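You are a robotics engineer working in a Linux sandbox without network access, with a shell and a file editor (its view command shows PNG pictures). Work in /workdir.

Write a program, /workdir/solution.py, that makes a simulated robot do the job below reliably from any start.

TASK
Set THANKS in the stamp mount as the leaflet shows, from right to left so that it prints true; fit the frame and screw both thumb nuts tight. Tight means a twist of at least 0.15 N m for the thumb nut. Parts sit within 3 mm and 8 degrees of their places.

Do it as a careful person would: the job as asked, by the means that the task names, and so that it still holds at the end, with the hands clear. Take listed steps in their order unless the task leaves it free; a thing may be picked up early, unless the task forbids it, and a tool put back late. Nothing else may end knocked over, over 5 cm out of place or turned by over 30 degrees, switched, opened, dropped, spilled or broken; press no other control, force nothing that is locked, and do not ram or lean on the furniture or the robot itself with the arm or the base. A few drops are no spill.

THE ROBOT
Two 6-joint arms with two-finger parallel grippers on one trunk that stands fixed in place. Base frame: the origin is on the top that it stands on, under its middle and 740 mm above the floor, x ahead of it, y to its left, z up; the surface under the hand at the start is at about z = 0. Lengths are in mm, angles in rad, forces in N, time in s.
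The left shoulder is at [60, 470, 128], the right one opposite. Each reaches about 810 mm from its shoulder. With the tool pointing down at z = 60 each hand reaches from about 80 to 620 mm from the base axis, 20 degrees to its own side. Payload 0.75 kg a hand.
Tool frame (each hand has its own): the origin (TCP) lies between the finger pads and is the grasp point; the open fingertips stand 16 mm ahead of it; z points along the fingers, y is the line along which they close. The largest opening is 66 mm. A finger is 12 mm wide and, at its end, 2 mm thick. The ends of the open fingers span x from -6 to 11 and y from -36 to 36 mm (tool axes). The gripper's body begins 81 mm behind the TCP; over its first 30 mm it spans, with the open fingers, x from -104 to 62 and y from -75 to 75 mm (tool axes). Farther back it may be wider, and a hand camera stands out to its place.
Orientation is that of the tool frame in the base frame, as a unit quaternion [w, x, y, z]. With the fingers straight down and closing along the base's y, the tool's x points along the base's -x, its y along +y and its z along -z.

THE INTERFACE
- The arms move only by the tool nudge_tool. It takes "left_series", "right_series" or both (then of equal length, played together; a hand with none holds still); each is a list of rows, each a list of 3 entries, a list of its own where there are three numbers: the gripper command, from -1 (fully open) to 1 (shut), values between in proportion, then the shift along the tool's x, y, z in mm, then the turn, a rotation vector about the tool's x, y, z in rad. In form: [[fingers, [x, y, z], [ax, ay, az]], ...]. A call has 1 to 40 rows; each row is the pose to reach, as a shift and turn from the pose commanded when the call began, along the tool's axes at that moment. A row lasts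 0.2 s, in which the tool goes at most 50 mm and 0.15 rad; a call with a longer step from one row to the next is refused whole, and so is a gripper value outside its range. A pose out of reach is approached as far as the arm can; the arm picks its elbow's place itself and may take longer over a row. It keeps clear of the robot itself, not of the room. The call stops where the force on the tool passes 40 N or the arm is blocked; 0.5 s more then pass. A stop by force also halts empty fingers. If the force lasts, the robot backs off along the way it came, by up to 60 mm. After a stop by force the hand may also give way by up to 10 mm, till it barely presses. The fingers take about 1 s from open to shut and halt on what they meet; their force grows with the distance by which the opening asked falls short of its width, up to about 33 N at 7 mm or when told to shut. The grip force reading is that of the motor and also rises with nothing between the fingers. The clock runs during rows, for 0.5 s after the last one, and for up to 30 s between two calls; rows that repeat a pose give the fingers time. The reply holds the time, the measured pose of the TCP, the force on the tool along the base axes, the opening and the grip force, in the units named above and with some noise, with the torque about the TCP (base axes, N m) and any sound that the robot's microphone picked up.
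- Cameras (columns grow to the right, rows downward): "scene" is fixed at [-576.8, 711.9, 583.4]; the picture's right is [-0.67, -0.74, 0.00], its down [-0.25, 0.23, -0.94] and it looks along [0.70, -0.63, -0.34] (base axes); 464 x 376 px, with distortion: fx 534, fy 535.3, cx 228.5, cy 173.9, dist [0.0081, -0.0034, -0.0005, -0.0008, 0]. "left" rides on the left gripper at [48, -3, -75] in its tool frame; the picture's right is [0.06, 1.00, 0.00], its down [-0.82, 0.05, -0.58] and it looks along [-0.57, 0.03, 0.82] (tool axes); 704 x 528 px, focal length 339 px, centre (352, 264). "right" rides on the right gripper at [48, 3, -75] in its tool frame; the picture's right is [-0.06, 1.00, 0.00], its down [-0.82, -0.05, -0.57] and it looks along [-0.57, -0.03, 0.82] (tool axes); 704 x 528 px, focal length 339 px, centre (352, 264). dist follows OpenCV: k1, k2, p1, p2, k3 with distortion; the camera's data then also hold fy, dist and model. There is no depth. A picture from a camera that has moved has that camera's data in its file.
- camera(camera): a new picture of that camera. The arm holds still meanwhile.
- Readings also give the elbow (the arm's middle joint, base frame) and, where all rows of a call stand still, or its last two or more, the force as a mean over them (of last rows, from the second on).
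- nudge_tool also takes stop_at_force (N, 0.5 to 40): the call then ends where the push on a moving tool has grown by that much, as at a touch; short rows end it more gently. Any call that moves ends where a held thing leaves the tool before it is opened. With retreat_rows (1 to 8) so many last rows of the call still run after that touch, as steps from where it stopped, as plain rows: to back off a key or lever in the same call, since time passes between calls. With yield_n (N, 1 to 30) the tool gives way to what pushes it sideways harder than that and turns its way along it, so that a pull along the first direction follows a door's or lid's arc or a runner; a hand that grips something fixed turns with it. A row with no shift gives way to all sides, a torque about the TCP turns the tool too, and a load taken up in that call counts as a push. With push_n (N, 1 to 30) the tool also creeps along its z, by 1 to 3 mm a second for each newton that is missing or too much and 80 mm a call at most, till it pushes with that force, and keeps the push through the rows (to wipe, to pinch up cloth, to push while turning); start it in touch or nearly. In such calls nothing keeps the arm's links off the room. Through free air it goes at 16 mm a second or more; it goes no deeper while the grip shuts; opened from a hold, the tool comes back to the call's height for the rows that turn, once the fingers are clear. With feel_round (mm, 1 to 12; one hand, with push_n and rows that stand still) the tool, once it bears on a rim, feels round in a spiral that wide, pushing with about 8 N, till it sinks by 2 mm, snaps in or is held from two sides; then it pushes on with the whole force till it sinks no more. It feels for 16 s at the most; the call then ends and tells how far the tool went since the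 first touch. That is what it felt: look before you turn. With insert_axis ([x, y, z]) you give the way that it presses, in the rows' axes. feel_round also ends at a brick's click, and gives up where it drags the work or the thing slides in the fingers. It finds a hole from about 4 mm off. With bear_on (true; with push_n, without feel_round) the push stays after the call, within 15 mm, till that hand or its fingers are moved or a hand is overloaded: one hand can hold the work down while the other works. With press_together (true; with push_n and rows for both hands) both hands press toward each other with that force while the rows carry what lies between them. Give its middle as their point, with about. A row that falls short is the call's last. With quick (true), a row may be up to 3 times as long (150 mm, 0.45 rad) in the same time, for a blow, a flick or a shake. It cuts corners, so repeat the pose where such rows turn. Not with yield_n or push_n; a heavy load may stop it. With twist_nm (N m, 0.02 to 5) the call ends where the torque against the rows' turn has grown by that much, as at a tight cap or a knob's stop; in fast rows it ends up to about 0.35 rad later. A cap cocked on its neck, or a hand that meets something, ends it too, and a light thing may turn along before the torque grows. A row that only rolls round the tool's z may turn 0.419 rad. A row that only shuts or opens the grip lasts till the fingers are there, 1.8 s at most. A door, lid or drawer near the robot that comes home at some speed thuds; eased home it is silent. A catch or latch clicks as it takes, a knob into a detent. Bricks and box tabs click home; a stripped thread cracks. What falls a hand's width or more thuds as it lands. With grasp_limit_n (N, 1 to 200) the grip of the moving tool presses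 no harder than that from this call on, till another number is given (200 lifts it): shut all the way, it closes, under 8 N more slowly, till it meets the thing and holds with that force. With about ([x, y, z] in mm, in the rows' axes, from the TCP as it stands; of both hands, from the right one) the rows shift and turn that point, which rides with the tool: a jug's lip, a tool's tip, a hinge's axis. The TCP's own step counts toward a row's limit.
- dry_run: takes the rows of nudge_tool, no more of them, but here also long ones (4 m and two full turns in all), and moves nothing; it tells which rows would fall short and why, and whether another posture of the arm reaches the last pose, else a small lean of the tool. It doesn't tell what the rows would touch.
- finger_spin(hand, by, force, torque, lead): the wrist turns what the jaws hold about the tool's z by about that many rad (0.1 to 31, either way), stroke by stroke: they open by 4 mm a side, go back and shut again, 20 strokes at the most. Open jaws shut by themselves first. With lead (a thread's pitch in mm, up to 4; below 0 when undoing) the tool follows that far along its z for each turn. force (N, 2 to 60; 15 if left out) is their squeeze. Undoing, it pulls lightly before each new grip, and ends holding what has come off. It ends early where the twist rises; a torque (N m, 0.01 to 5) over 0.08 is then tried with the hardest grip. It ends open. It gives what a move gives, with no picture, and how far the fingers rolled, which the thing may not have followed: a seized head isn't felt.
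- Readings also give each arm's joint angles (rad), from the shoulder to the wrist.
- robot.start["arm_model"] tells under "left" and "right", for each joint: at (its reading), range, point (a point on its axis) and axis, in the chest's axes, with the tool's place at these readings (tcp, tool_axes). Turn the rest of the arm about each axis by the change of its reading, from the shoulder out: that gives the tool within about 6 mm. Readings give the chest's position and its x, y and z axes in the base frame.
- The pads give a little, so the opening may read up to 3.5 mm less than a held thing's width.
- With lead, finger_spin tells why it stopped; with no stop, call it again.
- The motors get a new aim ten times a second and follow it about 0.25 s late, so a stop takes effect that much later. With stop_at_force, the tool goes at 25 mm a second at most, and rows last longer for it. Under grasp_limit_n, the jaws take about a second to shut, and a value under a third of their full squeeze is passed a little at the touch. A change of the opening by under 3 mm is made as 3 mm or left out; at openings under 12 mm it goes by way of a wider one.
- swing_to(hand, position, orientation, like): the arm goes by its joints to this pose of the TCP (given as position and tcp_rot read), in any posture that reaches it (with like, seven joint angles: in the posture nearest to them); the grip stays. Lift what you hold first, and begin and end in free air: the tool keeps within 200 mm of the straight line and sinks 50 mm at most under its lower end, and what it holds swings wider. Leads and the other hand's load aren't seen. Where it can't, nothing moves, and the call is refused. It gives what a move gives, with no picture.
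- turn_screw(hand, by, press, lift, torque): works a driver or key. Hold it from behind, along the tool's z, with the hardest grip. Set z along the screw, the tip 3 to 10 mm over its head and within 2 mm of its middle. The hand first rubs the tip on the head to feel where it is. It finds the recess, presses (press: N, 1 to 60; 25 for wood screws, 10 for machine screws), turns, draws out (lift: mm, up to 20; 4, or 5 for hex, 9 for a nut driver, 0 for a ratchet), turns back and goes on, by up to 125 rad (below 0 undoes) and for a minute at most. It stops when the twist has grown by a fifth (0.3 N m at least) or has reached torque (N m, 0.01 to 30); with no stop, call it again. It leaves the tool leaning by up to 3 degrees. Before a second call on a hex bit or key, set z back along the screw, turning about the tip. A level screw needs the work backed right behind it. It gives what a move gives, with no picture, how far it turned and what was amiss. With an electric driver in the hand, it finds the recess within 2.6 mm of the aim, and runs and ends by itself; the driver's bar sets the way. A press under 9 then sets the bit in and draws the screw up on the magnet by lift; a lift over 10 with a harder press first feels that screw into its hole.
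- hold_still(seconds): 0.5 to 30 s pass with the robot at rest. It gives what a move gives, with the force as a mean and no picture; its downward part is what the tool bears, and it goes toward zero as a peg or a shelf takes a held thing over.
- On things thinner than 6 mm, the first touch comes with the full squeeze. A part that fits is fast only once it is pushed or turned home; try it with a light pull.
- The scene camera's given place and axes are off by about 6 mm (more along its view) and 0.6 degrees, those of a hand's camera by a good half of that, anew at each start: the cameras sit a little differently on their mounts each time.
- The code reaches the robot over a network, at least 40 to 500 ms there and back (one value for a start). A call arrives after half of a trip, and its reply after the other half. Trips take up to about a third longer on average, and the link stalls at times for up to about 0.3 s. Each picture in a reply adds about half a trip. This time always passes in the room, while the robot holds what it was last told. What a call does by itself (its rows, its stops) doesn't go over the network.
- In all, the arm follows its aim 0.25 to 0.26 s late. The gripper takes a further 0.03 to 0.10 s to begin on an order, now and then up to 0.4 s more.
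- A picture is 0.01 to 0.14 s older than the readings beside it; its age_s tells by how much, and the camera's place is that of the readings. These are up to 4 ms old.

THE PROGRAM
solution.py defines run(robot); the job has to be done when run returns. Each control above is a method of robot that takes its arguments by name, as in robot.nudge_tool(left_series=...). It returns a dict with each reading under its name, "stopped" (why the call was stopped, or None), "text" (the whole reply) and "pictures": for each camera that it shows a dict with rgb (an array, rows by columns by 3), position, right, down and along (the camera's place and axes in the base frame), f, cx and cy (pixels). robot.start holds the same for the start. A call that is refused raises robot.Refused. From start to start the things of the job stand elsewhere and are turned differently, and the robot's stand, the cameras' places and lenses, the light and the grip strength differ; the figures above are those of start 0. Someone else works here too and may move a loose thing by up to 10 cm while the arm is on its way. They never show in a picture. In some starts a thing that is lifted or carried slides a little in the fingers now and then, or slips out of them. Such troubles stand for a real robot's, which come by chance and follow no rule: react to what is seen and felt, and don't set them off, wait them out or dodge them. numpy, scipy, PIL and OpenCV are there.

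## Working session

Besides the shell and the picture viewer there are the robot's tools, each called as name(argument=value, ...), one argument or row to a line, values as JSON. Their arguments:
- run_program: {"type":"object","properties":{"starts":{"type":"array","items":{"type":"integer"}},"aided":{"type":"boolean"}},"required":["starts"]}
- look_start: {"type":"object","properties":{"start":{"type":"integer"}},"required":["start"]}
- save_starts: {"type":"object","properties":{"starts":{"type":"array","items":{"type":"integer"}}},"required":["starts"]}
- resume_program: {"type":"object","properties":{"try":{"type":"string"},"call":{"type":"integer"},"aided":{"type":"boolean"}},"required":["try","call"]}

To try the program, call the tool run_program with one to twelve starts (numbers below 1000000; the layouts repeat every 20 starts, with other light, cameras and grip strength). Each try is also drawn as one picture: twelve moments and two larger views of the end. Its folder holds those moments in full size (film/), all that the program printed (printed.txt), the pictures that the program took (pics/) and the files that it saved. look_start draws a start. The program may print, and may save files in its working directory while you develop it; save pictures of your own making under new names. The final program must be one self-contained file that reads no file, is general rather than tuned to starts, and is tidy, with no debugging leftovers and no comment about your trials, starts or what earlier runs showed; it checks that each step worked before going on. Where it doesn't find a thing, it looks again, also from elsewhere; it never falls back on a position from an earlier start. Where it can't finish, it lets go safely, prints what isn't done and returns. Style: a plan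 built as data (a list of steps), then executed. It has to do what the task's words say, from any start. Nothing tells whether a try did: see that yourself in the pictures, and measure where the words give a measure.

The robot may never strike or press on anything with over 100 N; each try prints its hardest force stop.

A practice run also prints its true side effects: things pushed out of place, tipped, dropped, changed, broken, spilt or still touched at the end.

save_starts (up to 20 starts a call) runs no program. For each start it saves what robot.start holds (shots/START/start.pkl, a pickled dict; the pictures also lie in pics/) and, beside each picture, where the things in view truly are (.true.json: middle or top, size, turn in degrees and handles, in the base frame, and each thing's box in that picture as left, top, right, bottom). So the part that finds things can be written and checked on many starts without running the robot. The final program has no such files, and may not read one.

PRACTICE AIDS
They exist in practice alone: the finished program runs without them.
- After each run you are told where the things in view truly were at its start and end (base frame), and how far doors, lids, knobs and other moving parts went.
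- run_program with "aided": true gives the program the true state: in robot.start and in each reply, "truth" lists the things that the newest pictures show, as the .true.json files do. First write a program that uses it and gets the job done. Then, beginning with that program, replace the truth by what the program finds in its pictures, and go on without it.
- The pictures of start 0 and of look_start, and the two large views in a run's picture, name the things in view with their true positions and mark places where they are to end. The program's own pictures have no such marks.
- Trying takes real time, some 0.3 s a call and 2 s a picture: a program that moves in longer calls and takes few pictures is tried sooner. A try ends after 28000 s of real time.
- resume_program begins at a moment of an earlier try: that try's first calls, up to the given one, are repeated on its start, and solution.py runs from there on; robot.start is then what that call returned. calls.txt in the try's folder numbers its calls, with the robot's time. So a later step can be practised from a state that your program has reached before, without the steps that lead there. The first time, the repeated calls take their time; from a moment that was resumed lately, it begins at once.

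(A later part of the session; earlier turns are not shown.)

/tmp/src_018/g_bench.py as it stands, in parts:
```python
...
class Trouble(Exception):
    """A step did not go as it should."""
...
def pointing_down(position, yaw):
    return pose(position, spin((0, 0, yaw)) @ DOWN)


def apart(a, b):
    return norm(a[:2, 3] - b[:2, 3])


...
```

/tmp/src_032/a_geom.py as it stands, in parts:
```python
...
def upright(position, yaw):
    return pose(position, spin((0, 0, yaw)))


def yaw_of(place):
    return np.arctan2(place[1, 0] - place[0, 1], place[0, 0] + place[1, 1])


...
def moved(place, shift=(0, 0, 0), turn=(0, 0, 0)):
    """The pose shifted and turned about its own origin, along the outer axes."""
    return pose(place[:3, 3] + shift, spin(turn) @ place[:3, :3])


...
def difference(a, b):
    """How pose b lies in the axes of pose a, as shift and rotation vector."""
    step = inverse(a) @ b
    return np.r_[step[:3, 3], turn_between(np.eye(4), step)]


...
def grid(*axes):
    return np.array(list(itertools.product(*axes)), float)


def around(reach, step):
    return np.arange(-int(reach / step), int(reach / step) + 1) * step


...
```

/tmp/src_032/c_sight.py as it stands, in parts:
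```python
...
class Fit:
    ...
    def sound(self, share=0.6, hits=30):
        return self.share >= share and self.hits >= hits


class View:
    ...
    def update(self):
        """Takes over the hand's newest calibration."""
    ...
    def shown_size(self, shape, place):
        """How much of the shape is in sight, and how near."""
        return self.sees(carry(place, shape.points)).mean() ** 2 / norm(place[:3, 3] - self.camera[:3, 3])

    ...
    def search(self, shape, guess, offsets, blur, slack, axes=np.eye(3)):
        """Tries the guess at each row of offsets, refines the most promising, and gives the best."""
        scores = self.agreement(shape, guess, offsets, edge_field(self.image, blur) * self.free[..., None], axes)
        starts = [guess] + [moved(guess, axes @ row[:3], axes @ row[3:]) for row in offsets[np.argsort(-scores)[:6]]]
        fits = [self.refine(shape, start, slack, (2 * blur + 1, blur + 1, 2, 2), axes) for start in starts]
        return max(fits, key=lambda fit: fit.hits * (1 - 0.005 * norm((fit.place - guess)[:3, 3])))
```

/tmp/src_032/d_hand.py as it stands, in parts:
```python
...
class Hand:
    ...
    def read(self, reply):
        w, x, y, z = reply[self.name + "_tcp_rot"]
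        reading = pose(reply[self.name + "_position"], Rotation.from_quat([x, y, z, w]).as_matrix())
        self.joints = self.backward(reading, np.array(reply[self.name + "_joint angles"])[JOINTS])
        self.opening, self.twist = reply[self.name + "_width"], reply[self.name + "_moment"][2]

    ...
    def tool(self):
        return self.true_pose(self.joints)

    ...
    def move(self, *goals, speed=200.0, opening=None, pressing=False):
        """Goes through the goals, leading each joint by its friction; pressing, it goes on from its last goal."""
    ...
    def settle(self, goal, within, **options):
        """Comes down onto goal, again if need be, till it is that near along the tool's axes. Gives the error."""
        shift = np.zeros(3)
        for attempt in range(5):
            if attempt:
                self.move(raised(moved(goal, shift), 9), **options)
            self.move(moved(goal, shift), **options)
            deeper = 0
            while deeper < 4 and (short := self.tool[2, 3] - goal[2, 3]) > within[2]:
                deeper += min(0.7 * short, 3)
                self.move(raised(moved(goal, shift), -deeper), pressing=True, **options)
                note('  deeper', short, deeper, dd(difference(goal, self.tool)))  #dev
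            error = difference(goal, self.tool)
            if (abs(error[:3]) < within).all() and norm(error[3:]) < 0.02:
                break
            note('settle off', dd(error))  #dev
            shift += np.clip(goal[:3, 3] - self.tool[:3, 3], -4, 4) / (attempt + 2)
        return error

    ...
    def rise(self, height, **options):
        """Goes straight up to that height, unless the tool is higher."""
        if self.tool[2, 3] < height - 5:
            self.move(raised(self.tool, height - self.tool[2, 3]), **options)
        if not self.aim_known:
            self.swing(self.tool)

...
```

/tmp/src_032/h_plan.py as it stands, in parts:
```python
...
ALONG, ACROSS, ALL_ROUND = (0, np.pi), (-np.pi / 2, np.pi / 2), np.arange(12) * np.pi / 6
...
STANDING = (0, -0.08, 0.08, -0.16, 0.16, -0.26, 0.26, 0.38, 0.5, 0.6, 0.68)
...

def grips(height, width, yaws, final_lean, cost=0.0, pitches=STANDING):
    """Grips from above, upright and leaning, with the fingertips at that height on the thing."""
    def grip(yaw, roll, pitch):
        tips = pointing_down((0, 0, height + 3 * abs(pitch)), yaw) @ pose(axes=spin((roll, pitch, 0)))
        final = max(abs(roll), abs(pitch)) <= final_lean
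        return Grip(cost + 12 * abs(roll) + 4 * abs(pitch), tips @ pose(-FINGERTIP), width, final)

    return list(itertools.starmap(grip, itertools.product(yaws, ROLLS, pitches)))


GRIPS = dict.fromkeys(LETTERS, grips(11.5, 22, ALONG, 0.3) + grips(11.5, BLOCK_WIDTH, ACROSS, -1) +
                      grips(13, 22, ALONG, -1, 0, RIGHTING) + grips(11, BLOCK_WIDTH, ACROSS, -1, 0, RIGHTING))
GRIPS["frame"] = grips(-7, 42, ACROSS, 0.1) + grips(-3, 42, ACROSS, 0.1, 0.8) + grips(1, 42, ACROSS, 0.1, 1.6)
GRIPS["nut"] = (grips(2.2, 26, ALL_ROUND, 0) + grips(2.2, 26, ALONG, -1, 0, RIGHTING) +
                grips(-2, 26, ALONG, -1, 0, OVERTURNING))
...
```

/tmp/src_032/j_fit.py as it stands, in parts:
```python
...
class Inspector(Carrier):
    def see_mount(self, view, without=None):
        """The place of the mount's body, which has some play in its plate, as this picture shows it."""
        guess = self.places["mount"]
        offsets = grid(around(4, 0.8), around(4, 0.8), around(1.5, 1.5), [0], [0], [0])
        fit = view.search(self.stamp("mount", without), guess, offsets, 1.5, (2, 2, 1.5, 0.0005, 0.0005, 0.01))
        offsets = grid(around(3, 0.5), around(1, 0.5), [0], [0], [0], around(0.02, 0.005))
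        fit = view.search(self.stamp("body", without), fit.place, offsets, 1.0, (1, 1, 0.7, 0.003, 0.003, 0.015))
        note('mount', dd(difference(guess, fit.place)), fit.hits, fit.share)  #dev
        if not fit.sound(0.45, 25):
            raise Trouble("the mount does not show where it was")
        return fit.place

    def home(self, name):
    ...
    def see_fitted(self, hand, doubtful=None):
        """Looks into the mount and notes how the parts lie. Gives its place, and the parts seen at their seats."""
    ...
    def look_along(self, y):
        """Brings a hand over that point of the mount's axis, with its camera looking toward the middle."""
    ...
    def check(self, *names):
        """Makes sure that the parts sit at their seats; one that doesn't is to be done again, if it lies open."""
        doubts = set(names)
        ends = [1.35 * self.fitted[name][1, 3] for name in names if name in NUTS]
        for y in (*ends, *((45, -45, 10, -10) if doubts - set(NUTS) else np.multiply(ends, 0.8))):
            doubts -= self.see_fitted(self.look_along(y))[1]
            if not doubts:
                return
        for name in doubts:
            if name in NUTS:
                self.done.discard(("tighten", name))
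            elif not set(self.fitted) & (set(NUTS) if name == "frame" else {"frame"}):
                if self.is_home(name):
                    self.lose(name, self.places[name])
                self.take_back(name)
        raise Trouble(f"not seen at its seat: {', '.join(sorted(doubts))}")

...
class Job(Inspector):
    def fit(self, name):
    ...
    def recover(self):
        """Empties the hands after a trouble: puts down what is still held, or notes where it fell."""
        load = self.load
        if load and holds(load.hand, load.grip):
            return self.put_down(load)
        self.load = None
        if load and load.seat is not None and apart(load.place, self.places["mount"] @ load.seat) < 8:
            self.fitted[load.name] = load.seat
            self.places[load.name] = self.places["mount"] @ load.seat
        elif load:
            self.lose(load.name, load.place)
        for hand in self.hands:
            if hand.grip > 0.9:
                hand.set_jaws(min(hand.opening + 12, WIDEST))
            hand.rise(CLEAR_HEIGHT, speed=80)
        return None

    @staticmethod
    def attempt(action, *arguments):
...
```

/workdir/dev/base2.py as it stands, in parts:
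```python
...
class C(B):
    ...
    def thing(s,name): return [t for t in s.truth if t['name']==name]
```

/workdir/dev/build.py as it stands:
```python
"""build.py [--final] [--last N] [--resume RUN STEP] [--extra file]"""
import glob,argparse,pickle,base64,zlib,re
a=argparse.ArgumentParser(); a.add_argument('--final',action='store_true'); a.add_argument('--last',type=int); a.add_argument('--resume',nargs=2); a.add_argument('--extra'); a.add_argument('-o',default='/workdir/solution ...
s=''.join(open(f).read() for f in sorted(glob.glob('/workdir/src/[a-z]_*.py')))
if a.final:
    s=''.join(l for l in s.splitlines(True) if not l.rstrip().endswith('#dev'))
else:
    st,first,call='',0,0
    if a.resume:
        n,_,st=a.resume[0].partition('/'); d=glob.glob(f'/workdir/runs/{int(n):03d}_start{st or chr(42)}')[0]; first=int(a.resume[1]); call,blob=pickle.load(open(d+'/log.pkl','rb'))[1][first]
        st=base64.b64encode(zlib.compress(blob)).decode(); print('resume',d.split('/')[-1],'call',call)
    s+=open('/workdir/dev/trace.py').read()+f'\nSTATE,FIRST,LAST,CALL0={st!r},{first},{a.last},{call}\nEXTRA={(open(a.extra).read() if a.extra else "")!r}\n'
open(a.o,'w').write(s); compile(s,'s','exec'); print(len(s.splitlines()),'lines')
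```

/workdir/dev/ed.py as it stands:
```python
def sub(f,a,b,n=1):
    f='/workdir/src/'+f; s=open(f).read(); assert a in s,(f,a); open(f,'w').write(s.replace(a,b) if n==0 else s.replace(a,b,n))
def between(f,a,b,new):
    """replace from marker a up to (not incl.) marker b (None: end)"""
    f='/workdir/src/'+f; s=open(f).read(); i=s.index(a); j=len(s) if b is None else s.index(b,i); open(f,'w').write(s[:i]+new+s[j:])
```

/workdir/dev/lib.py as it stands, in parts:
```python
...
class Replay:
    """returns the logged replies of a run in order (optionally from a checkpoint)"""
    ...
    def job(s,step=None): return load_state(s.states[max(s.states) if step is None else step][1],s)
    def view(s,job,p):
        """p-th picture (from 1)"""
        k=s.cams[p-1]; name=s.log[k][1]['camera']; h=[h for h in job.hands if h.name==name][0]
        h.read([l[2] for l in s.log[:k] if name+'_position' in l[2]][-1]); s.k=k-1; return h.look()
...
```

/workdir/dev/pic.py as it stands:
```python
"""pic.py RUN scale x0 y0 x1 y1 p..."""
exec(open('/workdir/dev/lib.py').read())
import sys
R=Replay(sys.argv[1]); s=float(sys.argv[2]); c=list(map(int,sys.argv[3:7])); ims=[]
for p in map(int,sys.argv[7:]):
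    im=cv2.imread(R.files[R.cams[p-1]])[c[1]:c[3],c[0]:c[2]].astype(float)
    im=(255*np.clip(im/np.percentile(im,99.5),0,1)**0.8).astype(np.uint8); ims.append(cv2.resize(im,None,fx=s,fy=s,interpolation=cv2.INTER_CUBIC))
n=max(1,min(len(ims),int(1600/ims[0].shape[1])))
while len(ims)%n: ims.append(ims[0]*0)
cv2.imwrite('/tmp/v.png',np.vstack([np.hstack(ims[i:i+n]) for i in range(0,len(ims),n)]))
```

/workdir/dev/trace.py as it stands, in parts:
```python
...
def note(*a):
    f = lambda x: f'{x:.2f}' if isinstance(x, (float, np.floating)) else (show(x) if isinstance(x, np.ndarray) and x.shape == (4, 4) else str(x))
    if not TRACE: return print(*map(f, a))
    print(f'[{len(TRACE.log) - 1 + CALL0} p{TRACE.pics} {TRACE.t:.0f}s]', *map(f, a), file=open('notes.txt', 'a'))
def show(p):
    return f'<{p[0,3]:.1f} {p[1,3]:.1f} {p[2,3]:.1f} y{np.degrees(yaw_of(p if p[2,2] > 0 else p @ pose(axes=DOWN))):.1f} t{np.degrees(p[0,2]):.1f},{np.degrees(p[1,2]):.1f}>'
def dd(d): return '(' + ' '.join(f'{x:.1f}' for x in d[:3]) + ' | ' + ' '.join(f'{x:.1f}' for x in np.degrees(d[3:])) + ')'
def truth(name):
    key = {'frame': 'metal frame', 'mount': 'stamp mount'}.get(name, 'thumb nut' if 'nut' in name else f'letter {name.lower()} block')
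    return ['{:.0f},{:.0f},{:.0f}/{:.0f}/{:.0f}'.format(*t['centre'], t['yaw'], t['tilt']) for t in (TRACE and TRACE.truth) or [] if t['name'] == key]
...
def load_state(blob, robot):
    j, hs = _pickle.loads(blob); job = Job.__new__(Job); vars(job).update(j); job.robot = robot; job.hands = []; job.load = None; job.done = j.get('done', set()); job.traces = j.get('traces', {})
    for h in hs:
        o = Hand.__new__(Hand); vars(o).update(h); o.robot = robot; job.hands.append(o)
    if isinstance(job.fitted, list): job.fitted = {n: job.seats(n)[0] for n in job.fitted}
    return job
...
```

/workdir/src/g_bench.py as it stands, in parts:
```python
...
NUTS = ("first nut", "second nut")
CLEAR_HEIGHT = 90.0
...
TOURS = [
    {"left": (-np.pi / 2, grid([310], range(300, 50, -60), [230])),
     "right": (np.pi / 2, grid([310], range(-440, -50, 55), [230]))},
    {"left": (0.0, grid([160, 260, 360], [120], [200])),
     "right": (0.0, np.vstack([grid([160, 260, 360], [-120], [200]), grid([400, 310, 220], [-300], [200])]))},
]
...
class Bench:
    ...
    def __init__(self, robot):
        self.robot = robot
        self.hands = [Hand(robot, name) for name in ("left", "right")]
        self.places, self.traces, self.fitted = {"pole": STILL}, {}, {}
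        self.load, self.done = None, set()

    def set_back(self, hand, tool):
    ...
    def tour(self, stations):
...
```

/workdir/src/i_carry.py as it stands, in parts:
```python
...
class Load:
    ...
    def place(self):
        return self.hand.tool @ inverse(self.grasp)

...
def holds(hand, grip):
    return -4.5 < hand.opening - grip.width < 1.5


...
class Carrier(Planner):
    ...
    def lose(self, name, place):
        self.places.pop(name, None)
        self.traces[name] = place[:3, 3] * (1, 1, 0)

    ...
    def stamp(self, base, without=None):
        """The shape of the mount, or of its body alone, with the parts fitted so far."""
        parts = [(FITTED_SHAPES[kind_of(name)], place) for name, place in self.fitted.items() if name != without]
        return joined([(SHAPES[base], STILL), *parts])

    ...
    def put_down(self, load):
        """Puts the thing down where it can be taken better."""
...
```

```bash
cd /workdir; for s in 605 614; do echo == $s; grep -A70 DROPPED runs/035_start$s/notes.txt | grep -v "fitted [THANKS] " | cut -c1-190 | head -52; done
```

```text
== 605
[246 p54 526s] DROPPED 6 7 frame <290.3 -120.9 81.2 y179.9 t0.1,-0.1> ['280,-120,48/81/0']
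[246 p54 526s] TROUBLE fit frame let go on purpose
[248 p54 529s] ==== STEP 10 fit frame
[251 p55 537s] mount (-1.6 -2.3 0.3 | 0.1 -0.1 0.0) 306 0.43
[251 p55 537s] TROUBLE fit frame the mount does not show where it was
[251 p55 537s] ==== STEP 11 fit frame
[253 p56 540s] mount (-1.5 -2.6 0.2 | 0.1 -0.0 0.1) 307 0.44
[253 p56 540s] TROUBLE fit frame the mount does not show where it was
[253 p56 540s] ==== STEP 12 fit frame
[255 p57 543s] mount (-1.6 -2.8 -0.3 | -0.0 -0.0 0.1) 313 0.44
[255 p57 543s] TROUBLE fit frame the mount does not show where it was
[255 p57 543s] ==== STEP 13 fit frame
[257 p58 546s] mount (-1.5 -3.0 -0.7 | -0.1 -0.1 0.1) 316 0.45
[257 p58 546s]    fitted frame <0.5 0.7 46.4 y180.0 t-0.0,1.9> 86 0.33 False ['280,-120,48/81/0']
[260 p59 557s] mount (-1.8 -1.3 -0.1 | -0.3 -0.1 0.3) 245 0.38
[260 p59 557s] TROUBLE fit frame the mount does not show where it was
[260 p59 557s] ==== STEP 14 end
[262 p59 564s] END cpu 54.67
== 614
[203 p46 375s] DROPPED 3 7 frame <330.4 -77.9 81.2 y171.6 t0.2,-0.2> ['273,-65,2/90/0']
[203 p46 375s] TROUBLE fit frame let go on purpose
[205 p46 378s] ==== STEP 9 fit frame
[208 p47 385s] mount (-3.4 -2.3 -0.3 | 0.1 0.2 0.0) 416 0.59
[208 p47 385s]    fitted frame <-0.5 -1.0 38.1 y179.9 t-0.1,-0.6> 124 0.50 False ['273,-65,2/90/0']
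[211 p48 394s] mount (-2.4 -1.1 0.2 | -0.1 -0.2 0.1) 500 0.71
[211 p48 394s]    fitted frame <-0.2 0.2 44.7 y-180.0 t0.0,-0.1> 142 0.54 False ['273,-65,2/90/0']
[214 p49 402s] mount (-3.6 -2.4 -0.2 | 0.3 0.2 0.0) 397 0.61
[214 p49 402s]    fitted frame <-0.5 -0.4 38.5 y179.8 t-0.1,-0.9> 105 0.48 False ['273,-65,2/90/0']
[217 p50 411s] mount (-2.1 -0.9 -0.9 | -0.3 -0.2 0.1) 478 0.74
[217 p50 411s]    fitted frame <-0.0 0.3 45.7 y180.0 t0.1,-0.3> 115 0.50 False ['273,-65,2/90/0']
[217 p50 411s] TROUBLE fit frame not seen at its seat: frame
[217 p50 411s] ==== STEP 10 fit frame
[224 p53 429s] fallen frame 3 <271.5 -69.7 0.5 y-0.8 t-0.7,0.1> 577 0.91 [271.32 -69.73  14.55] ['273,-65,2/90/0']
[224 p53 429s] approach frame right 13.35 <270.4 -66.3 13.5 y89.2 t4.1,-0.1> direct
[228 p54 451s] spot frame <271.4 -70.1 0.2 y-0.8 t-0.8,0.2> 198 0.95 True ['273,-65,2/90/0']
[231 p54 457s]   deeper 16.14 3 (-2.5 -2.8 -16.0 | 0.6 -1.2 -0.3)
[232 p54 458s]   deeper 16.16 6 (-3.5 -3.2 -16.1 | 0.8 -1.5 -0.2)
[232 p54 458s] settle off (-3.5 -3.2 -16.1 | 0.8 -1.5 -0.2)
[235 p54 463s]   deeper 16.42 3 (-4.8 -2.8 -16.2 | 0.9 -2.2 -0.3)
[236 p54 464s]   deeper 16.38 6 (-5.3 -2.9 -16.2 | 1.1 -2.3 -0.6)
[236 p54 464s] settle off (-5.3 -2.9 -16.2 | 1.1 -2.3 -0.6)
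[239 p54 469s]   deeper 16.44 3 (-4.8 -2.5 -16.6 | 1.3 -2.6 -0.0)
[240 p54 470s]   deeper 16.72 6 (-5.2 -2.7 -16.5 | 1.3 -2.8 -0.2)
[240 p54 470s] settle off (-5.2 -2.7 -16.5 | 1.3 -2.8 -0.2)
[243 p54 475s]   deeper 16.57 3 (-3.5 -2.0 -16.5 | 1.3 -2.8 0.2)
[244 p54 476s]   deeper 16.58 6 (-4.0 -2.5 -16.4 | 1.3 -2.9 0.1)
[244 p54 476s] settle off (-4.0 -2.5 -16.4 | 1.3 -2.9 0.1)
[247 p54 481s]   deeper 16.29 3 (-3.3 -2.0 -16.3 | 1.3 -3.0 -0.1)
[248 p54 482s] REPLY nudge_tool stopped in row 2 (right hand): the force on the tool passed its limit at 42 N (the readings are from after the stop); the commanded pose is now the measured o
[248 p54 482s] TROUBLE fit frame the right hand did not get through its move: stopped in row 2 (right hand): the force on the tool passed its limit at 42 N (the readings are from after the s
[250 p54 486s] ==== STEP 11 fit frame
[250 p54 486s] approach frame right 13.26 <271.1 -73.4 17.2 y-90.8 t0.8,-0.2> direct
[254 p55 497s] spot frame <271.3 -69.8 0.1 y-0.9 t-0.4,-0.1> 211 1.00 True ['274,-64,2/90/0']
[257 p55 502s]   deeper 10.33 3 (1.4 0.8 -10.1 | -0.2 1.2 -0.7)
[258 p55 504s]   deeper 10.07 6 (2.0 0.9 -10.1 | -0.2 1.4 -0.6)
[258 p55 504s] settle off (2.0 0.9 -10.1 | -0.2 1.4 -0.6)
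[261 p55 508s]   deeper 10.49 3 (3.1 0.7 -10.4 | -0.5 1.5 -0.5)
[262 p55 509s]   deeper 10.42 6 (3.6 0.8 -10.3 | -0.5 1.7 -0.6)
[262 p55 509s] settle off (3.6 0.8 -10.3 | -0.5 1.7 -0.6)
[265 p55 514s]   deeper 10.23 3 (3.3 0.5 -10.4 | -0.6 2.1 -0.4)
[266 p55 515s]   deeper 10.41 6 (3.8 0.6 -10.3 | -0.7 2.3 -0.7)
[266 p55 515s] settle off (3.8 0.6 -10.3 | -0.7 2.3 -0.7)
[269 p55 519s]   deeper 10.35 3 (2.4 0.5 -10.1 | -0.5 2.0 -0.2)
[270 p55 520s]   deeper 10.12 6 (2.7 0.7 -10.1 | -0.6 2.1 -0.3)
[270 p55 520s] settle off (2.7 0.7 -10.1 | -0.6 2.1 -0.3)
[273 p55 525s]   deeper 10.34 3 (2.3 0.8 -10.3 | -0.8 2.3 -0.3)
[274 p55 526s]   deeper 10.29 6 (2.7 1.0 -10.2 | -0.9 2.4 -0.4)
[274 p55 526s] settle off (2.7 1.0 -10.2 | -0.9 2.4 -0.4)
```

```bash
cd /workdir && grep -B28 -A12 "TROUBLE fit N" runs/035_start605/notes.txt | cut -c1-170
```

```text
[138 p32 287s]   lower (1.0 -0.3 2.7 | -0.1 0.2 0.2) [-0.6, 0.2, 3.5] ['284,-110,37/90/0']
[139 p32 288s]   lower (0.5 -0.0 -0.3 | 0.0 0.3 0.2) [0.5, -0.1, 3.8] ['285,-110,34/90/0']
[140 p32 290s] slid (-0.6 -0.5 3.0 | -0.1 0.4 0.3) ([7.0, 13.3, -2.0], [-0.18, 0.1, 0.02]) ['284,-113,35/90/1']
[141 p32 292s] slid (-0.3 -0.7 3.8 | -0.0 0.8 0.4) ([6.3, 15.6, -2.9], [-0.1, 0.08, -0.02]) ['284,-114,36/90/1']
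[145 p33 298s] mount (-1.4 -2.4 0.0 | 0.1 -0.3 0.2) 307 0.83
[145 p33 298s]    fitted T <-0.4 -48.0 17.7 y-89.6 t-0.1,0.0> 44 1.00 True ['284,-169,32/-90/0']
[145 p33 298s]    fitted H <0.2 -28.9 17.8 y-89.9 t0.0,0.1> 59 0.98 True ['284,-151,32/-90/0']
[145 p33 298s]    fitted A <-0.0 -9.9 17.8 y-89.7 t0.1,0.1> 45 0.94 True ['284,-132,32/-90/0']
[145 p33 298s]    fitted N <0.5 12.9 21.4 y-87.6 t-0.1,-0.1> 54 0.90 False ['284,-110,32/93/0']
[147 p34 301s] mount (-1.5 -2.6 0.2 | -0.0 -0.3 0.2) 433 0.87
[147 p34 301s]    fitted H <0.1 -29.0 17.9 y-89.5 t0.1,0.2> 55 0.92 True ['284,-151,32/-90/0']
[147 p34 301s]    fitted A <-0.1 -9.9 17.7 y-89.9 t0.1,0.1> 43 0.90 True ['284,-132,32/-90/0']
[147 p34 301s]    fitted N <-0.0 11.7 17.8 y-86.9 t0.2,0.0> 56 0.93 False ['284,-110,32/93/0']
[150 p35 310s] mount (-1.4 -1.6 0.1 | 0.1 -0.6 0.2) 473 0.93
[150 p35 310s]    fitted T <-0.4 -47.9 18.1 y-89.9 t-0.1,0.0> 44 1.00 True ['284,-169,32/-90/0']
[150 p35 310s]    fitted H <0.1 -29.0 17.9 y-89.9 t0.1,0.1> 60 1.00 True ['284,-151,32/-90/0']
[150 p35 310s]    fitted A <-0.1 -9.9 17.7 y-90.0 t0.0,0.0> 43 0.90 True ['284,-132,32/-90/0']
[150 p35 310s]    fitted N <0.1 11.7 17.5 y-87.4 t-0.2,0.1> 56 0.93 False ['284,-110,32/93/0']
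[153 p36 319s] mount (-1.3 -2.5 0.0 | 0.2 -0.2 0.2) 418 0.90
[153 p36 319s]    fitted T <-0.4 -48.0 17.8 y-89.9 t-0.0,0.1> 43 0.98 True ['284,-169,32/-90/0']
[153 p36 319s]    fitted H <0.1 -28.9 17.8 y-90.1 t-0.0,-0.0> 58 0.97 True ['284,-151,32/-90/0']
[153 p36 319s]    fitted A <-0.1 -9.9 17.8 y-89.8 t0.1,0.1> 43 0.90 True ['284,-132,32/-90/0']
[153 p36 319s]    fitted N <0.0 11.7 18.1 y-87.0 t0.1,0.2> 56 0.93 False ['284,-110,32/93/0']
[156 p37 328s] mount (-1.3 -1.1 -0.2 | 0.2 -0.5 0.2) 396 0.84
[156 p37 328s]    fitted T <-0.5 -47.9 17.9 y-90.2 t-0.0,0.1> 43 0.98 True ['284,-169,32/-90/0']
[156 p37 328s]    fitted H <0.0 -29.1 18.2 y-90.1 t-0.0,0.2> 55 0.92 True ['284,-151,32/-90/0']
[156 p37 328s]    fitted A <-0.1 -10.0 17.9 y-90.1 t-0.0,0.0> 47 0.98 True ['284,-132,32/-90/0']
[156 p37 328s]    fitted N <0.0 11.7 17.6 y-87.1 t-0.1,0.1> 59 0.98 False ['284,-110,32/93/0']
[156 p37 328s] TROUBLE fit N not seen at its seat: N
[156 p37 328s] ==== STEP 5 fit N
[156 p37 328s] approach N right 0.26 <288.9 -113.1 45.1 y-87.0 t0.1,-0.1> direct
[160 p38 338s] spot N <287.3 -112.2 18.4 y-86.7 t0.1,0.2> 152 0.93 True ['284,-110,32/93/0']
[163 p38 345s] take N (-0.3 -0.4 -0.8 | 0.2 0.1 0.2) 20.90 30.00
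[167 p39 350s] held N (-1.0 -0.3 0.2 | 0.2 0.1 -0.6) 108 0.87 <288.2 -108.7 56.0 y-90.8 t0.0,0.2> ['286,-107,71/89/0'] 20.90
[167 p39 350s] mount (-1.8 -1.8 0.3 | -0.1 -0.1 0.1) 246 0.92
[170 p40 356s] held N (0.0 -0.0 0.0 | -0.1 -0.0 -0.2) 108 0.87 <286.5 -110.9 29.4 y-90.1 t0.2,0.0> ['283,-109,44/90/0'] 20.90
[170 p40 356s] mount (-1.5 -1.6 0.6 | -0.1 -0.1 0.2) 265 0.87
[171 p40 359s]   lower (-0.1 -0.6 6.0 | -0.1 0.2 -0.0) [0.9, 1.1, 4.4] ['284,-109,41/90/0']
[172 p40 361s]   lower (-0.2 -0.3 2.6 | 0.0 0.1 0.2) [0.1, 0.7, 3.8] ['284,-109,38/90/0']
[173 p40 362s]   lower (0.1 -0.6 -0.1 | 0.0 0.1 0.2) [0.8, 1.2, 4.9] ['284,-109,35/90/0']
[174 p40 364s] slid (0.3 0.1 2.5 | 0.6 0.3 0.4) ([5.4, 12.6, -2.0], [-0.17, 0.09, 0.01]) ['284,-113,35/90/1']
```

```bash
cd /workdir && grep -A9 "TROUBLE fit A" runs/035_start608/notes.txt | cut -c1-170; grep -h " held [THANKS] " runs/034_start608/notes.txt | cut -c1-120 | awk 'NR%2==1'; head -4 runs/034_start608/notes.txt | cut -c1-220; echo; grep -H "deeper" runs/0{21,22,24,27,31,33,34}_*/notes.txt | awk '$5>6.5{print}' | cut -c1-130 | head -20; echo; grep -H "TROUBLE fit [THANKS] " runs/0{24,27,31,33,34,35}_*/notes.txt | cut -c1-150
```

```text
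[79 p22 121s] TROUBLE fit A the grasp on A missed
[81 p22 125s] ==== STEP 4 fit A
[81 p22 125s] approach A right 0.00 <260.4 61.8 28.5 y19.4 t-0.6,-0.1> direct
[84 p23 127s] spot A <257.7 59.3 1.1 y19.0 t0.6,0.2> 153 0.92 True ['253,61,14/19/0']
[87 p23 132s] take A (1.1 -0.0 1.0 | -0.1 -0.0 0.0) 21.10 25.70
[91 p24 139s] held A (0.4 -0.1 1.2 | -0.1 0.5 -0.1) 90 0.91 <288.5 -131.6 56.1 y-90.8 t0.1,-0.3> ['284,-130,71/-90/1'] 21.10
[91 p24 139s] mount (0.4 0.3 0.4 | -0.0 0.1 0.2) 148 0.94
[94 p25 143s] held A (-0.1 0.0 0.5 | 0.2 -0.3 0.0) 92 0.93 <289.5 -128.9 29.8 y-90.4 t-0.1,0.2> ['285,-128,44/-90/1'] 21.10
[94 p25 143s] mount (0.7 0.2 0.4 | -0.1 0.1 0.2) 176 0.82
[95 p25 145s]   lower (0.9 -0.1 5.7 | -0.1 0.2 -0.2) [0.1, 2.4, 3.1] ['285,-129,41/-90/1']
[41 p15 65s] held T (0.9 -0.0 0.6 | 0.2 -0.0 0.2) 101 0.98 <288.2 -169.2 55.4 y-90.5 t-0.4,-0.0> ['284,-167,70/-90/1'] 2
[74 p22 118s] held H (-0.5 -0.3 0.0 | 0.0 0.4 0.1) 107 0.89 <288.1 -148.0 55.8 y-90.3 t-0.1,-0.5> ['284,-147,70/90/1'] 2
[107 p27 166s] held A (0.2 1.0 -1.4 | 0.0 1.1 0.2) 99 0.94 <290.1 -130.2 53.9 y-90.3 t-0.3,-1.2> ['286,-129,68/-90/1'] 2
[127 p31 198s] held N (-0.4 -0.7 -3.8 | 0.3 0.7 0.3) 113 0.96 <119.6 -5.5 25.6 y30.6 t0.8,0.1> ['116,-5,38/31/0'] 17.90
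[148 p34 231s] held N (0.0 -0.1 0.0 | -0.1 -0.1 -0.0) 104 0.90 <289.1 -110.5 28.8 y-90.4 t0.0,-0.2> ['285,-109,43/-90/1'
[171 p38 272s] held K (-0.3 0.2 0.9 | 0.4 -0.4 0.1) 97 0.84 <289.8 -92.2 28.3 y-90.4 t-0.4,0.3> ['286,-91,42/-90/1'] 21.
[192 p42 303s] held S (0.0 -0.0 0.1 | -0.0 -0.0 0.1) 96 0.88 <289.0 -76.0 27.9 y-90.5 t0.0,-0.0> ['285,-74,42/-90/1'] 21
[0 p0 0s] ==== STEP 0 survey
[30 p13 33s] mount <287.8 -122.3 0.0 y-0.4 t0.0,0.0> ['285,-120,20/-90/0'] 8 13
[30 p13 33s] left [ -3.  -1.  -1.  29. -24. -15.] (-0.8 -2.0 -4.1 | 0.3 0.3 -0.2) [np.float64(0.4), np.float64(0.6), np.float64(0.7), np.float64(0.6), np.float64(1.3), np.float64(0.6), np.float64(0.5), np.float64(0.4), n
[30 p13 33s] right [ -2.   8.  -5. -15.  -5. -32.] (4.1 -1.0 -3.7 | -0.2 -0.3 -0.1) [np.float64(0.7), np.float64(0.8), np.float64(0.7), np.float64(0.7), np.float64(2.0), np.float64(1.0), np.float64(1.2), np.float64(1.4),

runs/024_start401/notes.txt:[318 p53 642s]   deeper 6.95 3 (-0.3 0.8 2.5 | 0.3 -0.1 -0.2)
runs/024_start401/notes.txt:[327 p53 654s]   deeper 7.04 3 (0.1 0.3 2.5 | 0.3 -0.0 -0.1)

runs/034_start608/notes.txt:[91 p25 143s] TROUBLE fit A the grasp on A missed
runs/035_start605/notes.txt:[156 p37 328s] TROUBLE fit N not seen at its seat: N
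runs/035_start608/notes.txt:[79 p22 121s] TROUBLE fit A the grasp on A missed
```

```bash
cd /workdir && python3 - <<'E'
exec(open('dev/ed.py').read())
sub('d_hand.py','''            self.move(moved(goal, shift), **options)
            deeper = 0
''','''            self.move(moved(goal, shift), **options)
            if self.tool[2, 3] - goal[2, 3] > 9:
                raise Trouble(f"something is in the way of the {self.name} fingers")
            deeper = 0
''')
sub('h_plan.py','''def grips(height, width, yaws, final_lean, cost=0.0, pitches=STANDING):
    """Grips from above, upright and leaning, with the fingertips at that height on the thing."""
    def grip(yaw, roll, pitch):
        tips = pointing_down((0, 0, height + 3 * abs(pitch)), yaw)''','''def grips(height, width, yaws, final_lean, cost=0.0, pitches=STANDING, aside=0.0):
    """Grips from above, upright and leaning, with the fingertips at that height on the thing."""
    def grip(yaw, roll, pitch):
        tips = pointing_down((aside, 0, height + 3 * abs(pitch)), yaw)''')
sub('h_plan.py','''GRIPS["frame"] = grips(-7, 42, ACROSS, 0.1) + grips(-3, 42, ACROSS, 0.1, 0.8) + grips(1, 42, ACROSS, 0.1, 1.6)
''','''GRIPS["frame"] = (grips(-7, 42, ACROSS, 0.1) + grips(-3, 42, ACROSS, 0.1, 0.8) + grips(1, 42, ACROSS, 0.1, 1.6) +
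                  grips(1, 9.2, ACROSS, -1, 3, aside=16.4) + grips(1, 9.2, ACROSS, -1, 3, aside=-16.4))
''')
sub('g_bench.py','''        self.load, self.done = None, set()
''','''        self.load, self.done, self.mount_missed = None, set(), False
''')
sub('j_fit.py','''        if not fit.sound(0.45, 25):
            raise Trouble("the mount does not show where it was")
        return fit.place
''','''        self.mount_missed = not fit.sound(0.45, 25)
        if self.mount_missed:
            raise Trouble("the mount does not show where it was")
        return fit.place

    def seek_mount(self):
        """Looks for the mount from farther off, in case that it has been moved."""
        shape, guess = self.stamp("mount"), self.places["mount"]
        offsets = grid(around(110, 3), around(110, 3), [0], [0], [0], around(0.5, 0.03))
        views = sorted(self.tour(TOURS[0]), key=lambda view: -view.shown_size(shape, guess))
        fits = [view.search(shape, guess, offsets, 2.5, (4, 4, 1.5, 0.005, 0.005, 0.03)) for view in views[:5]]
        fit, self.mount_missed = max(fits, key=lambda fit: fit.hits), False
        note('sought', [(show(f.place), f.hits, round(f.share, 2)) for f in fits], truth('mount'))  #dev
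        if fit.sound(0.7, 200):
            self.places["mount"] = upright((*fit.place[:2, 3], 0), yaw_of(fit.place))
            self.places.update({name: self.places["mount"] @ place for name, place in self.fitted.items()})
''')
sub('j_fit.py','''            doubts -= self.see_fitted(self.look_along(y))[1]
            if not doubts:
                return
        for name in doubts:
            if name in NUTS:
                self.done.discard(("tighten", name))
            elif not set(self.fitted) & (set(NUTS) if name == "frame" else {"frame"}):
''','''            hand = self.look_along(y)
            with suppress(Trouble):
                doubts -= self.see_fitted(hand)[1]
            if not doubts:
                return
        for name in doubts & {"frame"} if self.mount_missed else doubts:
            if name in NUTS:
                self.done.discard(("tighten", name))
            elif not set(self.fitted) & (set(NUTS) if name == "frame" else {"frame"}):
''')
sub('j_fit.py','''        """Empties the hands after a trouble: puts down what is still held, or notes where it fell."""
        load = self.load
        if load and holds(load.hand, load.grip):
            return self.put_down(load)
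        self.load = None
        if load and load.seat is not None and apart(load.place, self.places["mount"] @ load.seat) < 8:
''','''        """Empties the hands after a trouble: puts down what is still held, or notes where it fell."""
        load = self.load
        if load and holds(load.hand, load.grip):
            self.put_down(load)
        elif load and load.seat is not None and apart(load.place, self.places["mount"] @ load.seat) < 8:
''')
sub('j_fit.py','''            self.lose(load.name, load.place)
        for hand in self.hands:
''','''            self.lose(load.name, load.place)
        self.load = None
        for hand in self.hands:
''')
sub('j_fit.py','''            hand.rise(CLEAR_HEIGHT, speed=80)
        return None
''','''            hand.rise(CLEAR_HEIGHT, speed=80)
        if self.mount_missed:
            self.seek_mount()
''')
E
sed -i "s/job.traces = j.get('traces', {})/job.traces = j.get('traces', {}); job.mount_missed = j.get('mount_missed', False)/" dev/trace.py
sed -n '/    def recover/,/def attempt/p' src/j_fit.py
cat > /tmp/t_seek.py <<'E'
exec(open('/workdir/dev/lib.py').read())
import time
for n in ('34/603','34/610','34/612','34/617'):
    R=Replay(n); job=R.job(1); true=job.places['mount'].copy()
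    views=[R.view(job,p) for p in range(1,14)]; job.tour=lambda s:views
    rng=np.random.default_rng(int(n[-3:]))
    for k in range(2):
        a=rng.uniform(0,6.3); job.places['mount']=moved(true,(100*np.cos(a),100*np.sin(a),0),(0,0,rng.uniform(-.4,.4))); t=time.time()
        job.seek_mount(); print(n,dd(difference(true,job.places['mount'])),round(time.time()-t))
E
timeout 560 python3 /tmp/t_seek.py | cut -c1-330
```

```text
    def recover(self):
        """Empties the hands after a trouble: puts down what is still held, or notes where it fell."""
        load = self.load
        if load and holds(load.hand, load.grip):
            self.put_down(load)
        elif load and load.seat is not None and apart(load.place, self.places["mount"] @ load.seat) < 8:
            self.fitted[load.name] = load.seat
            self.places[load.name] = self.places["mount"] @ load.seat
        elif load:
            self.lose(load.name, load.place)
        self.load = None
        for hand in self.hands:
            if hand.grip > 0.9:
                hand.set_jaws(min(hand.opening + 12, WIDEST))
            hand.rise(CLEAR_HEIGHT, speed=80)
        if self.mount_missed:
            self.seek_mount()

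    @staticmethod
    def attempt(action, *arguments):
sought [('<336.2 -74.4 0.4 y-0.5 t0.1,0.2>', 372, 0.96), ('<336.3 -74.5 0.4 y-0.5 t0.0,-0.0>', 493, 0.94), ('<336.5 -74.3 0.2 y-0.6 t0.2,0.0>', 452, 0.95), ('<336.3 -74.4 -0.1 y-0.5 t-0.1,-0.1>', 493, 0.94), ('<336.2 -74.5 0.0 y-0.5 t0.2,-0.1>', 500, 0.95)] []
34/603 (-0.2 0.0 0.0 | 0.0 0.0 0.0) 19
sought [('<336.7 -24.2 0.5 y-0.5 t-0.0,0.1>', 297, 0.63), ('<336.3 -74.5 0.3 y-0.5 t0.0,-0.0>', 493, 0.94), ('<336.5 -74.3 0.2 y-0.6 t0.2,0.0>', 453, 0.95), ('<336.2 -74.5 0.0 y-0.5 t0.2,-0.1>', 499, 0.95), ('<336.4 -74.4 -0.1 y-0.5 t-0.1,-0.1>', 493, 0.94)] []
34/603 (-0.2 0.0 0.0 | 0.0 0.0 0.0) 19
sought [('<340.4 -66.9 0.0 y0.7 t0.1,-0.1>', 498, 0.95), ('<340.2 -66.8 0.5 y0.6 t0.2,0.1>', 410, 0.98), ('<340.1 -66.6 0.3 y0.7 t0.2,-0.2>', 499, 0.95), ('<340.1 -66.5 -0.2 y0.6 t0.3,-0.2>', 512, 0.97), ('<340.1 -67.1 0.9 y0.6 t0.1,0.0>', 320, 0.98)] []
34/610 (-0.0 0.2 0.0 | 0.0 0.0 -0.1) 15
sought [('<340.1 -66.6 -0.4 y0.6 t0.2,0.0>', 490, 0.96), ('<339.8 -66.6 -0.4 y0.6 t0.2,0.1>', 491, 0.96), ('<339.4 -66.0 -0.0 y0.7 t0.2,-0.1>', 482, 0.95), ('<340.3 -66.9 0.4 y0.7 t0.2,-0.1>', 496, 0.94), ('<339.7 -66.6 0.3 y0.6 t0.2,0.1>', 502, 0.96)] []
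34/610 (-0.4 0.1 0.0 | 0.0 0.0 0.0) 14
sought [('<283.8 -166.8 0.4 y0.2 t0.5,-0.1>', 349, 0.94), ('<283.9 -167.1 0.1 y0.2 t0.3,-0.2>', 440, 0.95), ('<283.6 -167.0 -0.2 y0.2 t0.0,0.0>', 486, 0.93), ('<283.9 -167.4 0.1 y0.2 t0.1,-0.1>', 503, 0.95), ('<283.7 -166.9 0.1 y0.2 t-0.1,0.1>', 480, 0.92)] []
34/612 (0.1 -0.2 0.0 | 0.0 0.0 -0.0) 15
sought [('<283.6 -167.2 -0.0 y0.2 t0.1,-0.1>', 508, 0.97), ('<284.0 -167.2 -0.3 y0.2 t0.1,-0.0>', 498, 0.95), ('<283.6 -167.0 -0.2 y0.2 t0.0,0.0>', 486, 0.93), ('<283.7 -167.0 0.0 y0.2 t-0.0,0.1>', 480, 0.92), ('<284.0 -167.4 -0.3 y0.2 t-0.1,0.1>', 504, 0.96)] []
34/612 (-0.2 -0.0 0.0 | 0.0 0.0 0.0) 15
sought [('<338.7 -168.9 0.2 y-0.2 t-0.0,-0.0>', 526, 0.95), ('<338.5 -169.4 0.1 y-0.3 t0.1,-0.1>', 535, 0.94), ('<438.1 -159.5 -0.6 y-14.6 t0.1,0.1>', 117, 0.21), ('<338.5 -169.8 -0.2 y-0.2 t0.2,-0.0>', 475, 0.91), ('<437.6 -158.1 0.4 y-14.9 t0.0,0.2>', 108, 0.22)] []
34/617 (-0.0 0.1 0.0 | 0.0 0.0 -0.0) 15
sought [('<338.4 -169.2 0.1 y-0.3 t0.3,-0.0>', 416, 0.94), ('<338.6 -169.5 -0.3 y-0.2 t0.3,-0.2>', 484, 0.92), ('<338.5 -169.2 0.6 y-0.3 t0.2,0.1>', 343, 0.95), ('<338.7 -169.4 -0.1 y-0.2 t0.2,-0.1>', 497, 0.95), ('<338.4 -169.6 -0.3 y-0.2 t0.1,-0.1>', 487, 0.93)] []
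34/617 (0.1 0.1 0.0 | 0.0 0.0 -0.0) 15
```

```bash
cd /workdir && python3 dev/build.py --resume 35/614 10 --last 9
```

```text
resume 035_start614 call 217
1840 lines
```

resume_program(
  try="035_start614",
  call=217,
  aided=true,
)

```text
start 614: the program ran to its end; ended at 516 s after 40 calls; force stops 0; side effects: none; picture: runs/036_start614/film.png
truly, at the start (base frame, mm): letter t block middle [294.0, 119.0, 14.0], turned 31.0 degrees; letter h block middle [199.0, -342.0, 14.0], turned -161.0 degrees; letter a block middle [442.0, -22.0, 14.0], turned -178.0 degrees; letter n block middle [159.0, -193.0, 14.0], turned 60.0 degrees; letter k block middle [336.0, -304.0, 14.0], turned -124.0 degrees; letter s block middle [392.0, -117.0, 14.0], turned -8.0 degrees; metal frame middle [228.0, -139.0, 14.0], turned -89.0 degrees; thumb nut middle [152.0, -62.0, 6.0], turned -110.0 degrees; thumb nut middle [426.0, -261.0, 6.0], turned 3.0 degrees; letter o block middle [439.0, 60.0, 14.0], turned -94.0 degrees; stamp mount middle [335.0, -70.0, 20.0], turned -90.0 degrees; letter u block middle [435.0, -96.0, 14.0], turned -87.0 degrees; frame rest middle [228.0, -139.0, 6.0], turned -89.0 degrees; leaflet middle [601.0, -120.0, 133.0], turned -87.0 degrees; wooden rod middle [238.0, 436.0, 20.0], turned 90.0 degrees; yellow ribbon spool middle [442.0, 436.0, 42.0], turned 0.0 degrees
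truly, at the end (base frame, mm): letter t block middle [334.0, -119.0, 32.0], turned -90.0 degrees; letter h block middle [334.0, -101.0, 32.0], turned -90.0 degrees; letter a block middle [334.0, -82.0, 32.0], turned -90.0 degrees; letter n block middle [334.0, -62.0, 32.0], turned -91.0 degrees; letter k block middle [334.0, -43.0, 32.0], turned -91.0 degrees; letter s block middle [334.0, -24.0, 32.0], turned -91.0 degrees; metal frame middle [273.0, -65.0, 2.0], turned 90.0 degrees; thumb nut middle [152.0, -62.0, 6.0], turned -110.0 degrees; thumb nut middle [426.0, -261.0, 6.0], turned 3.0 degrees; wooden rod middle [238.0, 436.0, 20.0], turned 90.0 degrees; rod rest middle [238.0, 433.0, 11.0], turned -90.0 degrees; yellow ribbon spool middle [442.0, 436.0, 42.0], turned 0.0 degrees; frame rest middle [223.0, -143.0, 6.0], turned -90.0 degrees; red ribbon spool middle [442.0, 488.0, 42.0], turned 0.0 degrees; dispenser cradle middle [335.0, 540.0, 29.0], turned -90.0 degrees; blue ribbon spool middle [442.0, 540.0, 42.0], turned 0.0 degrees
fit frame: something is in the way of the right fingers
fit frame: something is in the way of the right fingers
fit frame: something is in the way of the right fingers
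fit frame: something is in the way of the right fingers
fit frame: something is in the way of the right fingers
Not done: fit frame.
```

```bash
cd /workdir && cut -c1-170 runs/036_start614/notes.txt | head -24; python3 dev/pic.py 36/614 0.75 0 0 704 528 1 2 3 4 5 6
```

```text
[217 p0 0s] ==== STEP 10 fit frame
[224 p3 428s] fallen frame 3 <271.5 -69.8 0.6 y-0.7 t-1.1,0.2> 568 0.89 [271.22 -69.75  14.56] ['273,-65,2/90/0']
[224 p3 428s] approach frame right 12.27 <255.0 -56.8 13.5 y88.9 t0.4,-36.2> relay
[228 p4 451s] spot frame <272.2 -69.5 -0.3 y-0.5 t-1.6,0.3> 261 0.98 True ['273,-65,2/90/0']
[230 p4 455s] TROUBLE fit frame something is in the way of the right fingers
[231 p4 458s] ==== STEP 11 fit frame
[231 p4 458s] approach frame right 11.86 <255.5 -56.6 12.5 y88.9 t0.9,-36.2> relay
[234 p5 464s] spot frame <272.4 -69.5 -0.2 y-0.5 t-1.8,0.2> 257 0.97 True ['273,-65,2/90/0']
[236 p5 468s] TROUBLE fit frame something is in the way of the right fingers
[237 p5 471s] ==== STEP 12 fit frame
[237 p5 471s] approach frame right 11.88 <255.7 -56.6 12.6 y88.8 t1.1,-36.2> relay
[240 p6 477s] spot frame <272.3 -69.5 -0.4 y-0.5 t-1.8,0.2> 257 0.96 True ['273,-65,2/90/0']
[242 p6 482s] TROUBLE fit frame something is in the way of the right fingers
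[243 p6 484s] ==== STEP 13 fit frame
[243 p6 484s] approach frame right 11.87 <255.6 -56.6 12.3 y88.8 t1.1,-36.2> relay
[246 p7 490s] spot frame <272.4 -69.6 -0.3 y-0.5 t-1.9,0.2> 258 0.97 True ['273,-65,2/90/0']
[248 p7 494s] TROUBLE fit frame something is in the way of the right fingers
[249 p7 497s] ==== STEP 14 fit frame
[249 p7 497s] approach frame right 12.04 <255.7 -56.7 12.4 y88.8 t1.1,-36.2> relay
[252 p8 503s] spot frame <272.3 -69.4 -0.5 y-0.5 t-2.0,0.3> 261 0.98 True ['273,-65,2/90/0']
[254 p8 507s] TROUBLE fit frame something is in the way of the right fingers
[255 p8 510s] ==== STEP 15 end
[257 p8 516s] END cpu 29.02
```

View /tmp/v.png

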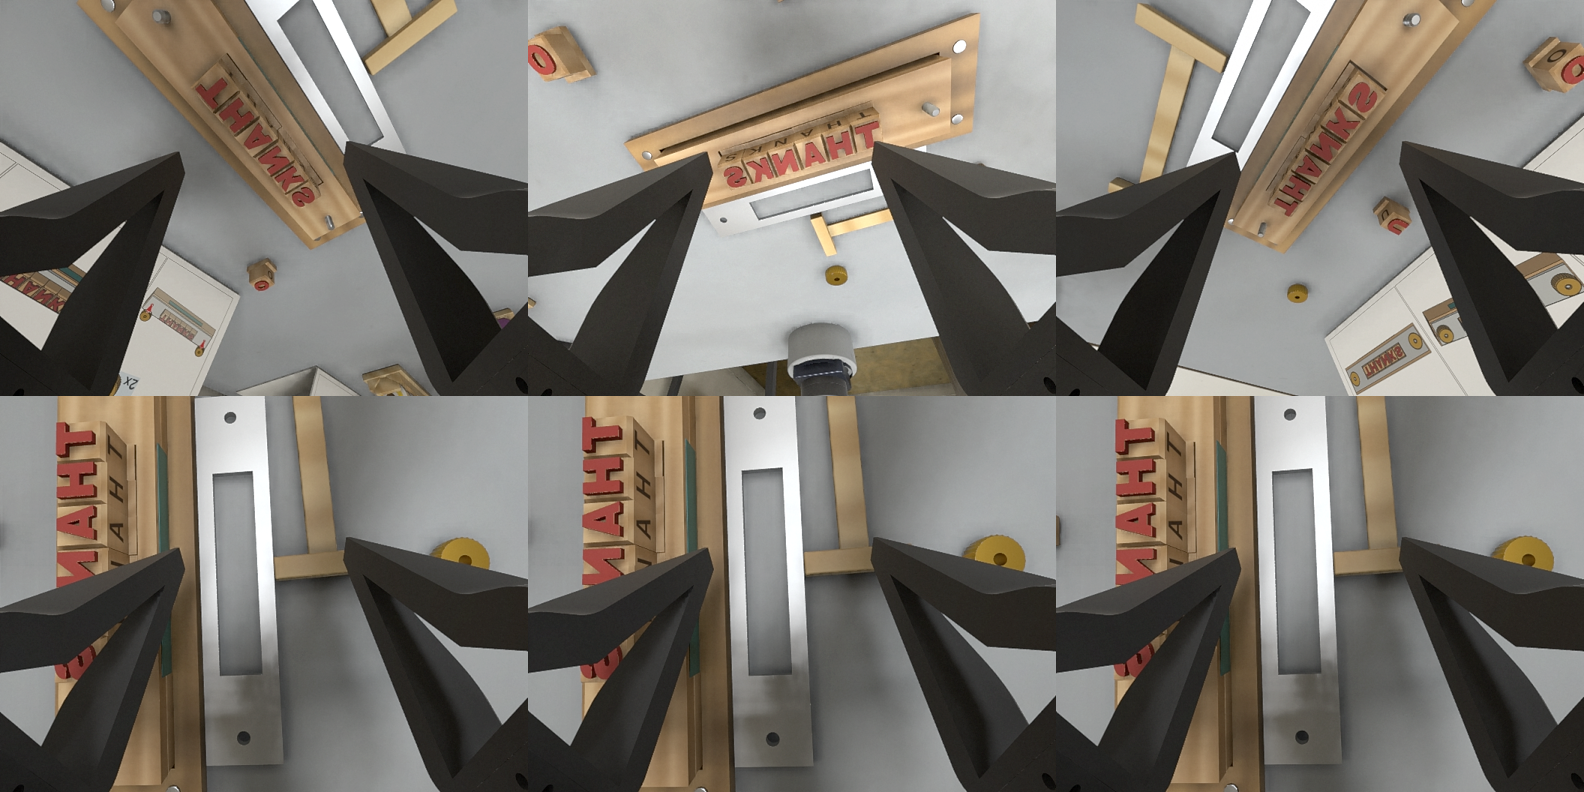

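```bash
cd /workdir && python3 - <<'E'
exec(open('dev/ed.py').read())
sub('h_plan.py','pitches=STANDING, aside=0.0):','pitches=STANDING, aside=(0, 0)):')
sub('h_plan.py','pointing_down((aside, 0, height','pointing_down((*aside, height')
between('h_plan.py','GRIPS["frame"] = (','GRIPS["nut"] =','''GRIPS["frame"] = grips(-7, 42, ACROSS, 0.1) + grips(-3, 42, ACROSS, 0.1, 0.8) + grips(1, 42, ACROSS, 0.1, 1.6)
GRIPS["frame"] += [grip for rail in grid((-16.4, 16.4), (0, -25, 25))
                   for grip in grips(1, 9.2, ACROSS, -1, 3 + abs(rail[1]) / 50, STANDING[:3], rail)]
''')
E
python3 dev/build.py --resume 35/614 10 --last 9
```

```text
resume 035_start614 call 217
1841 lines
```

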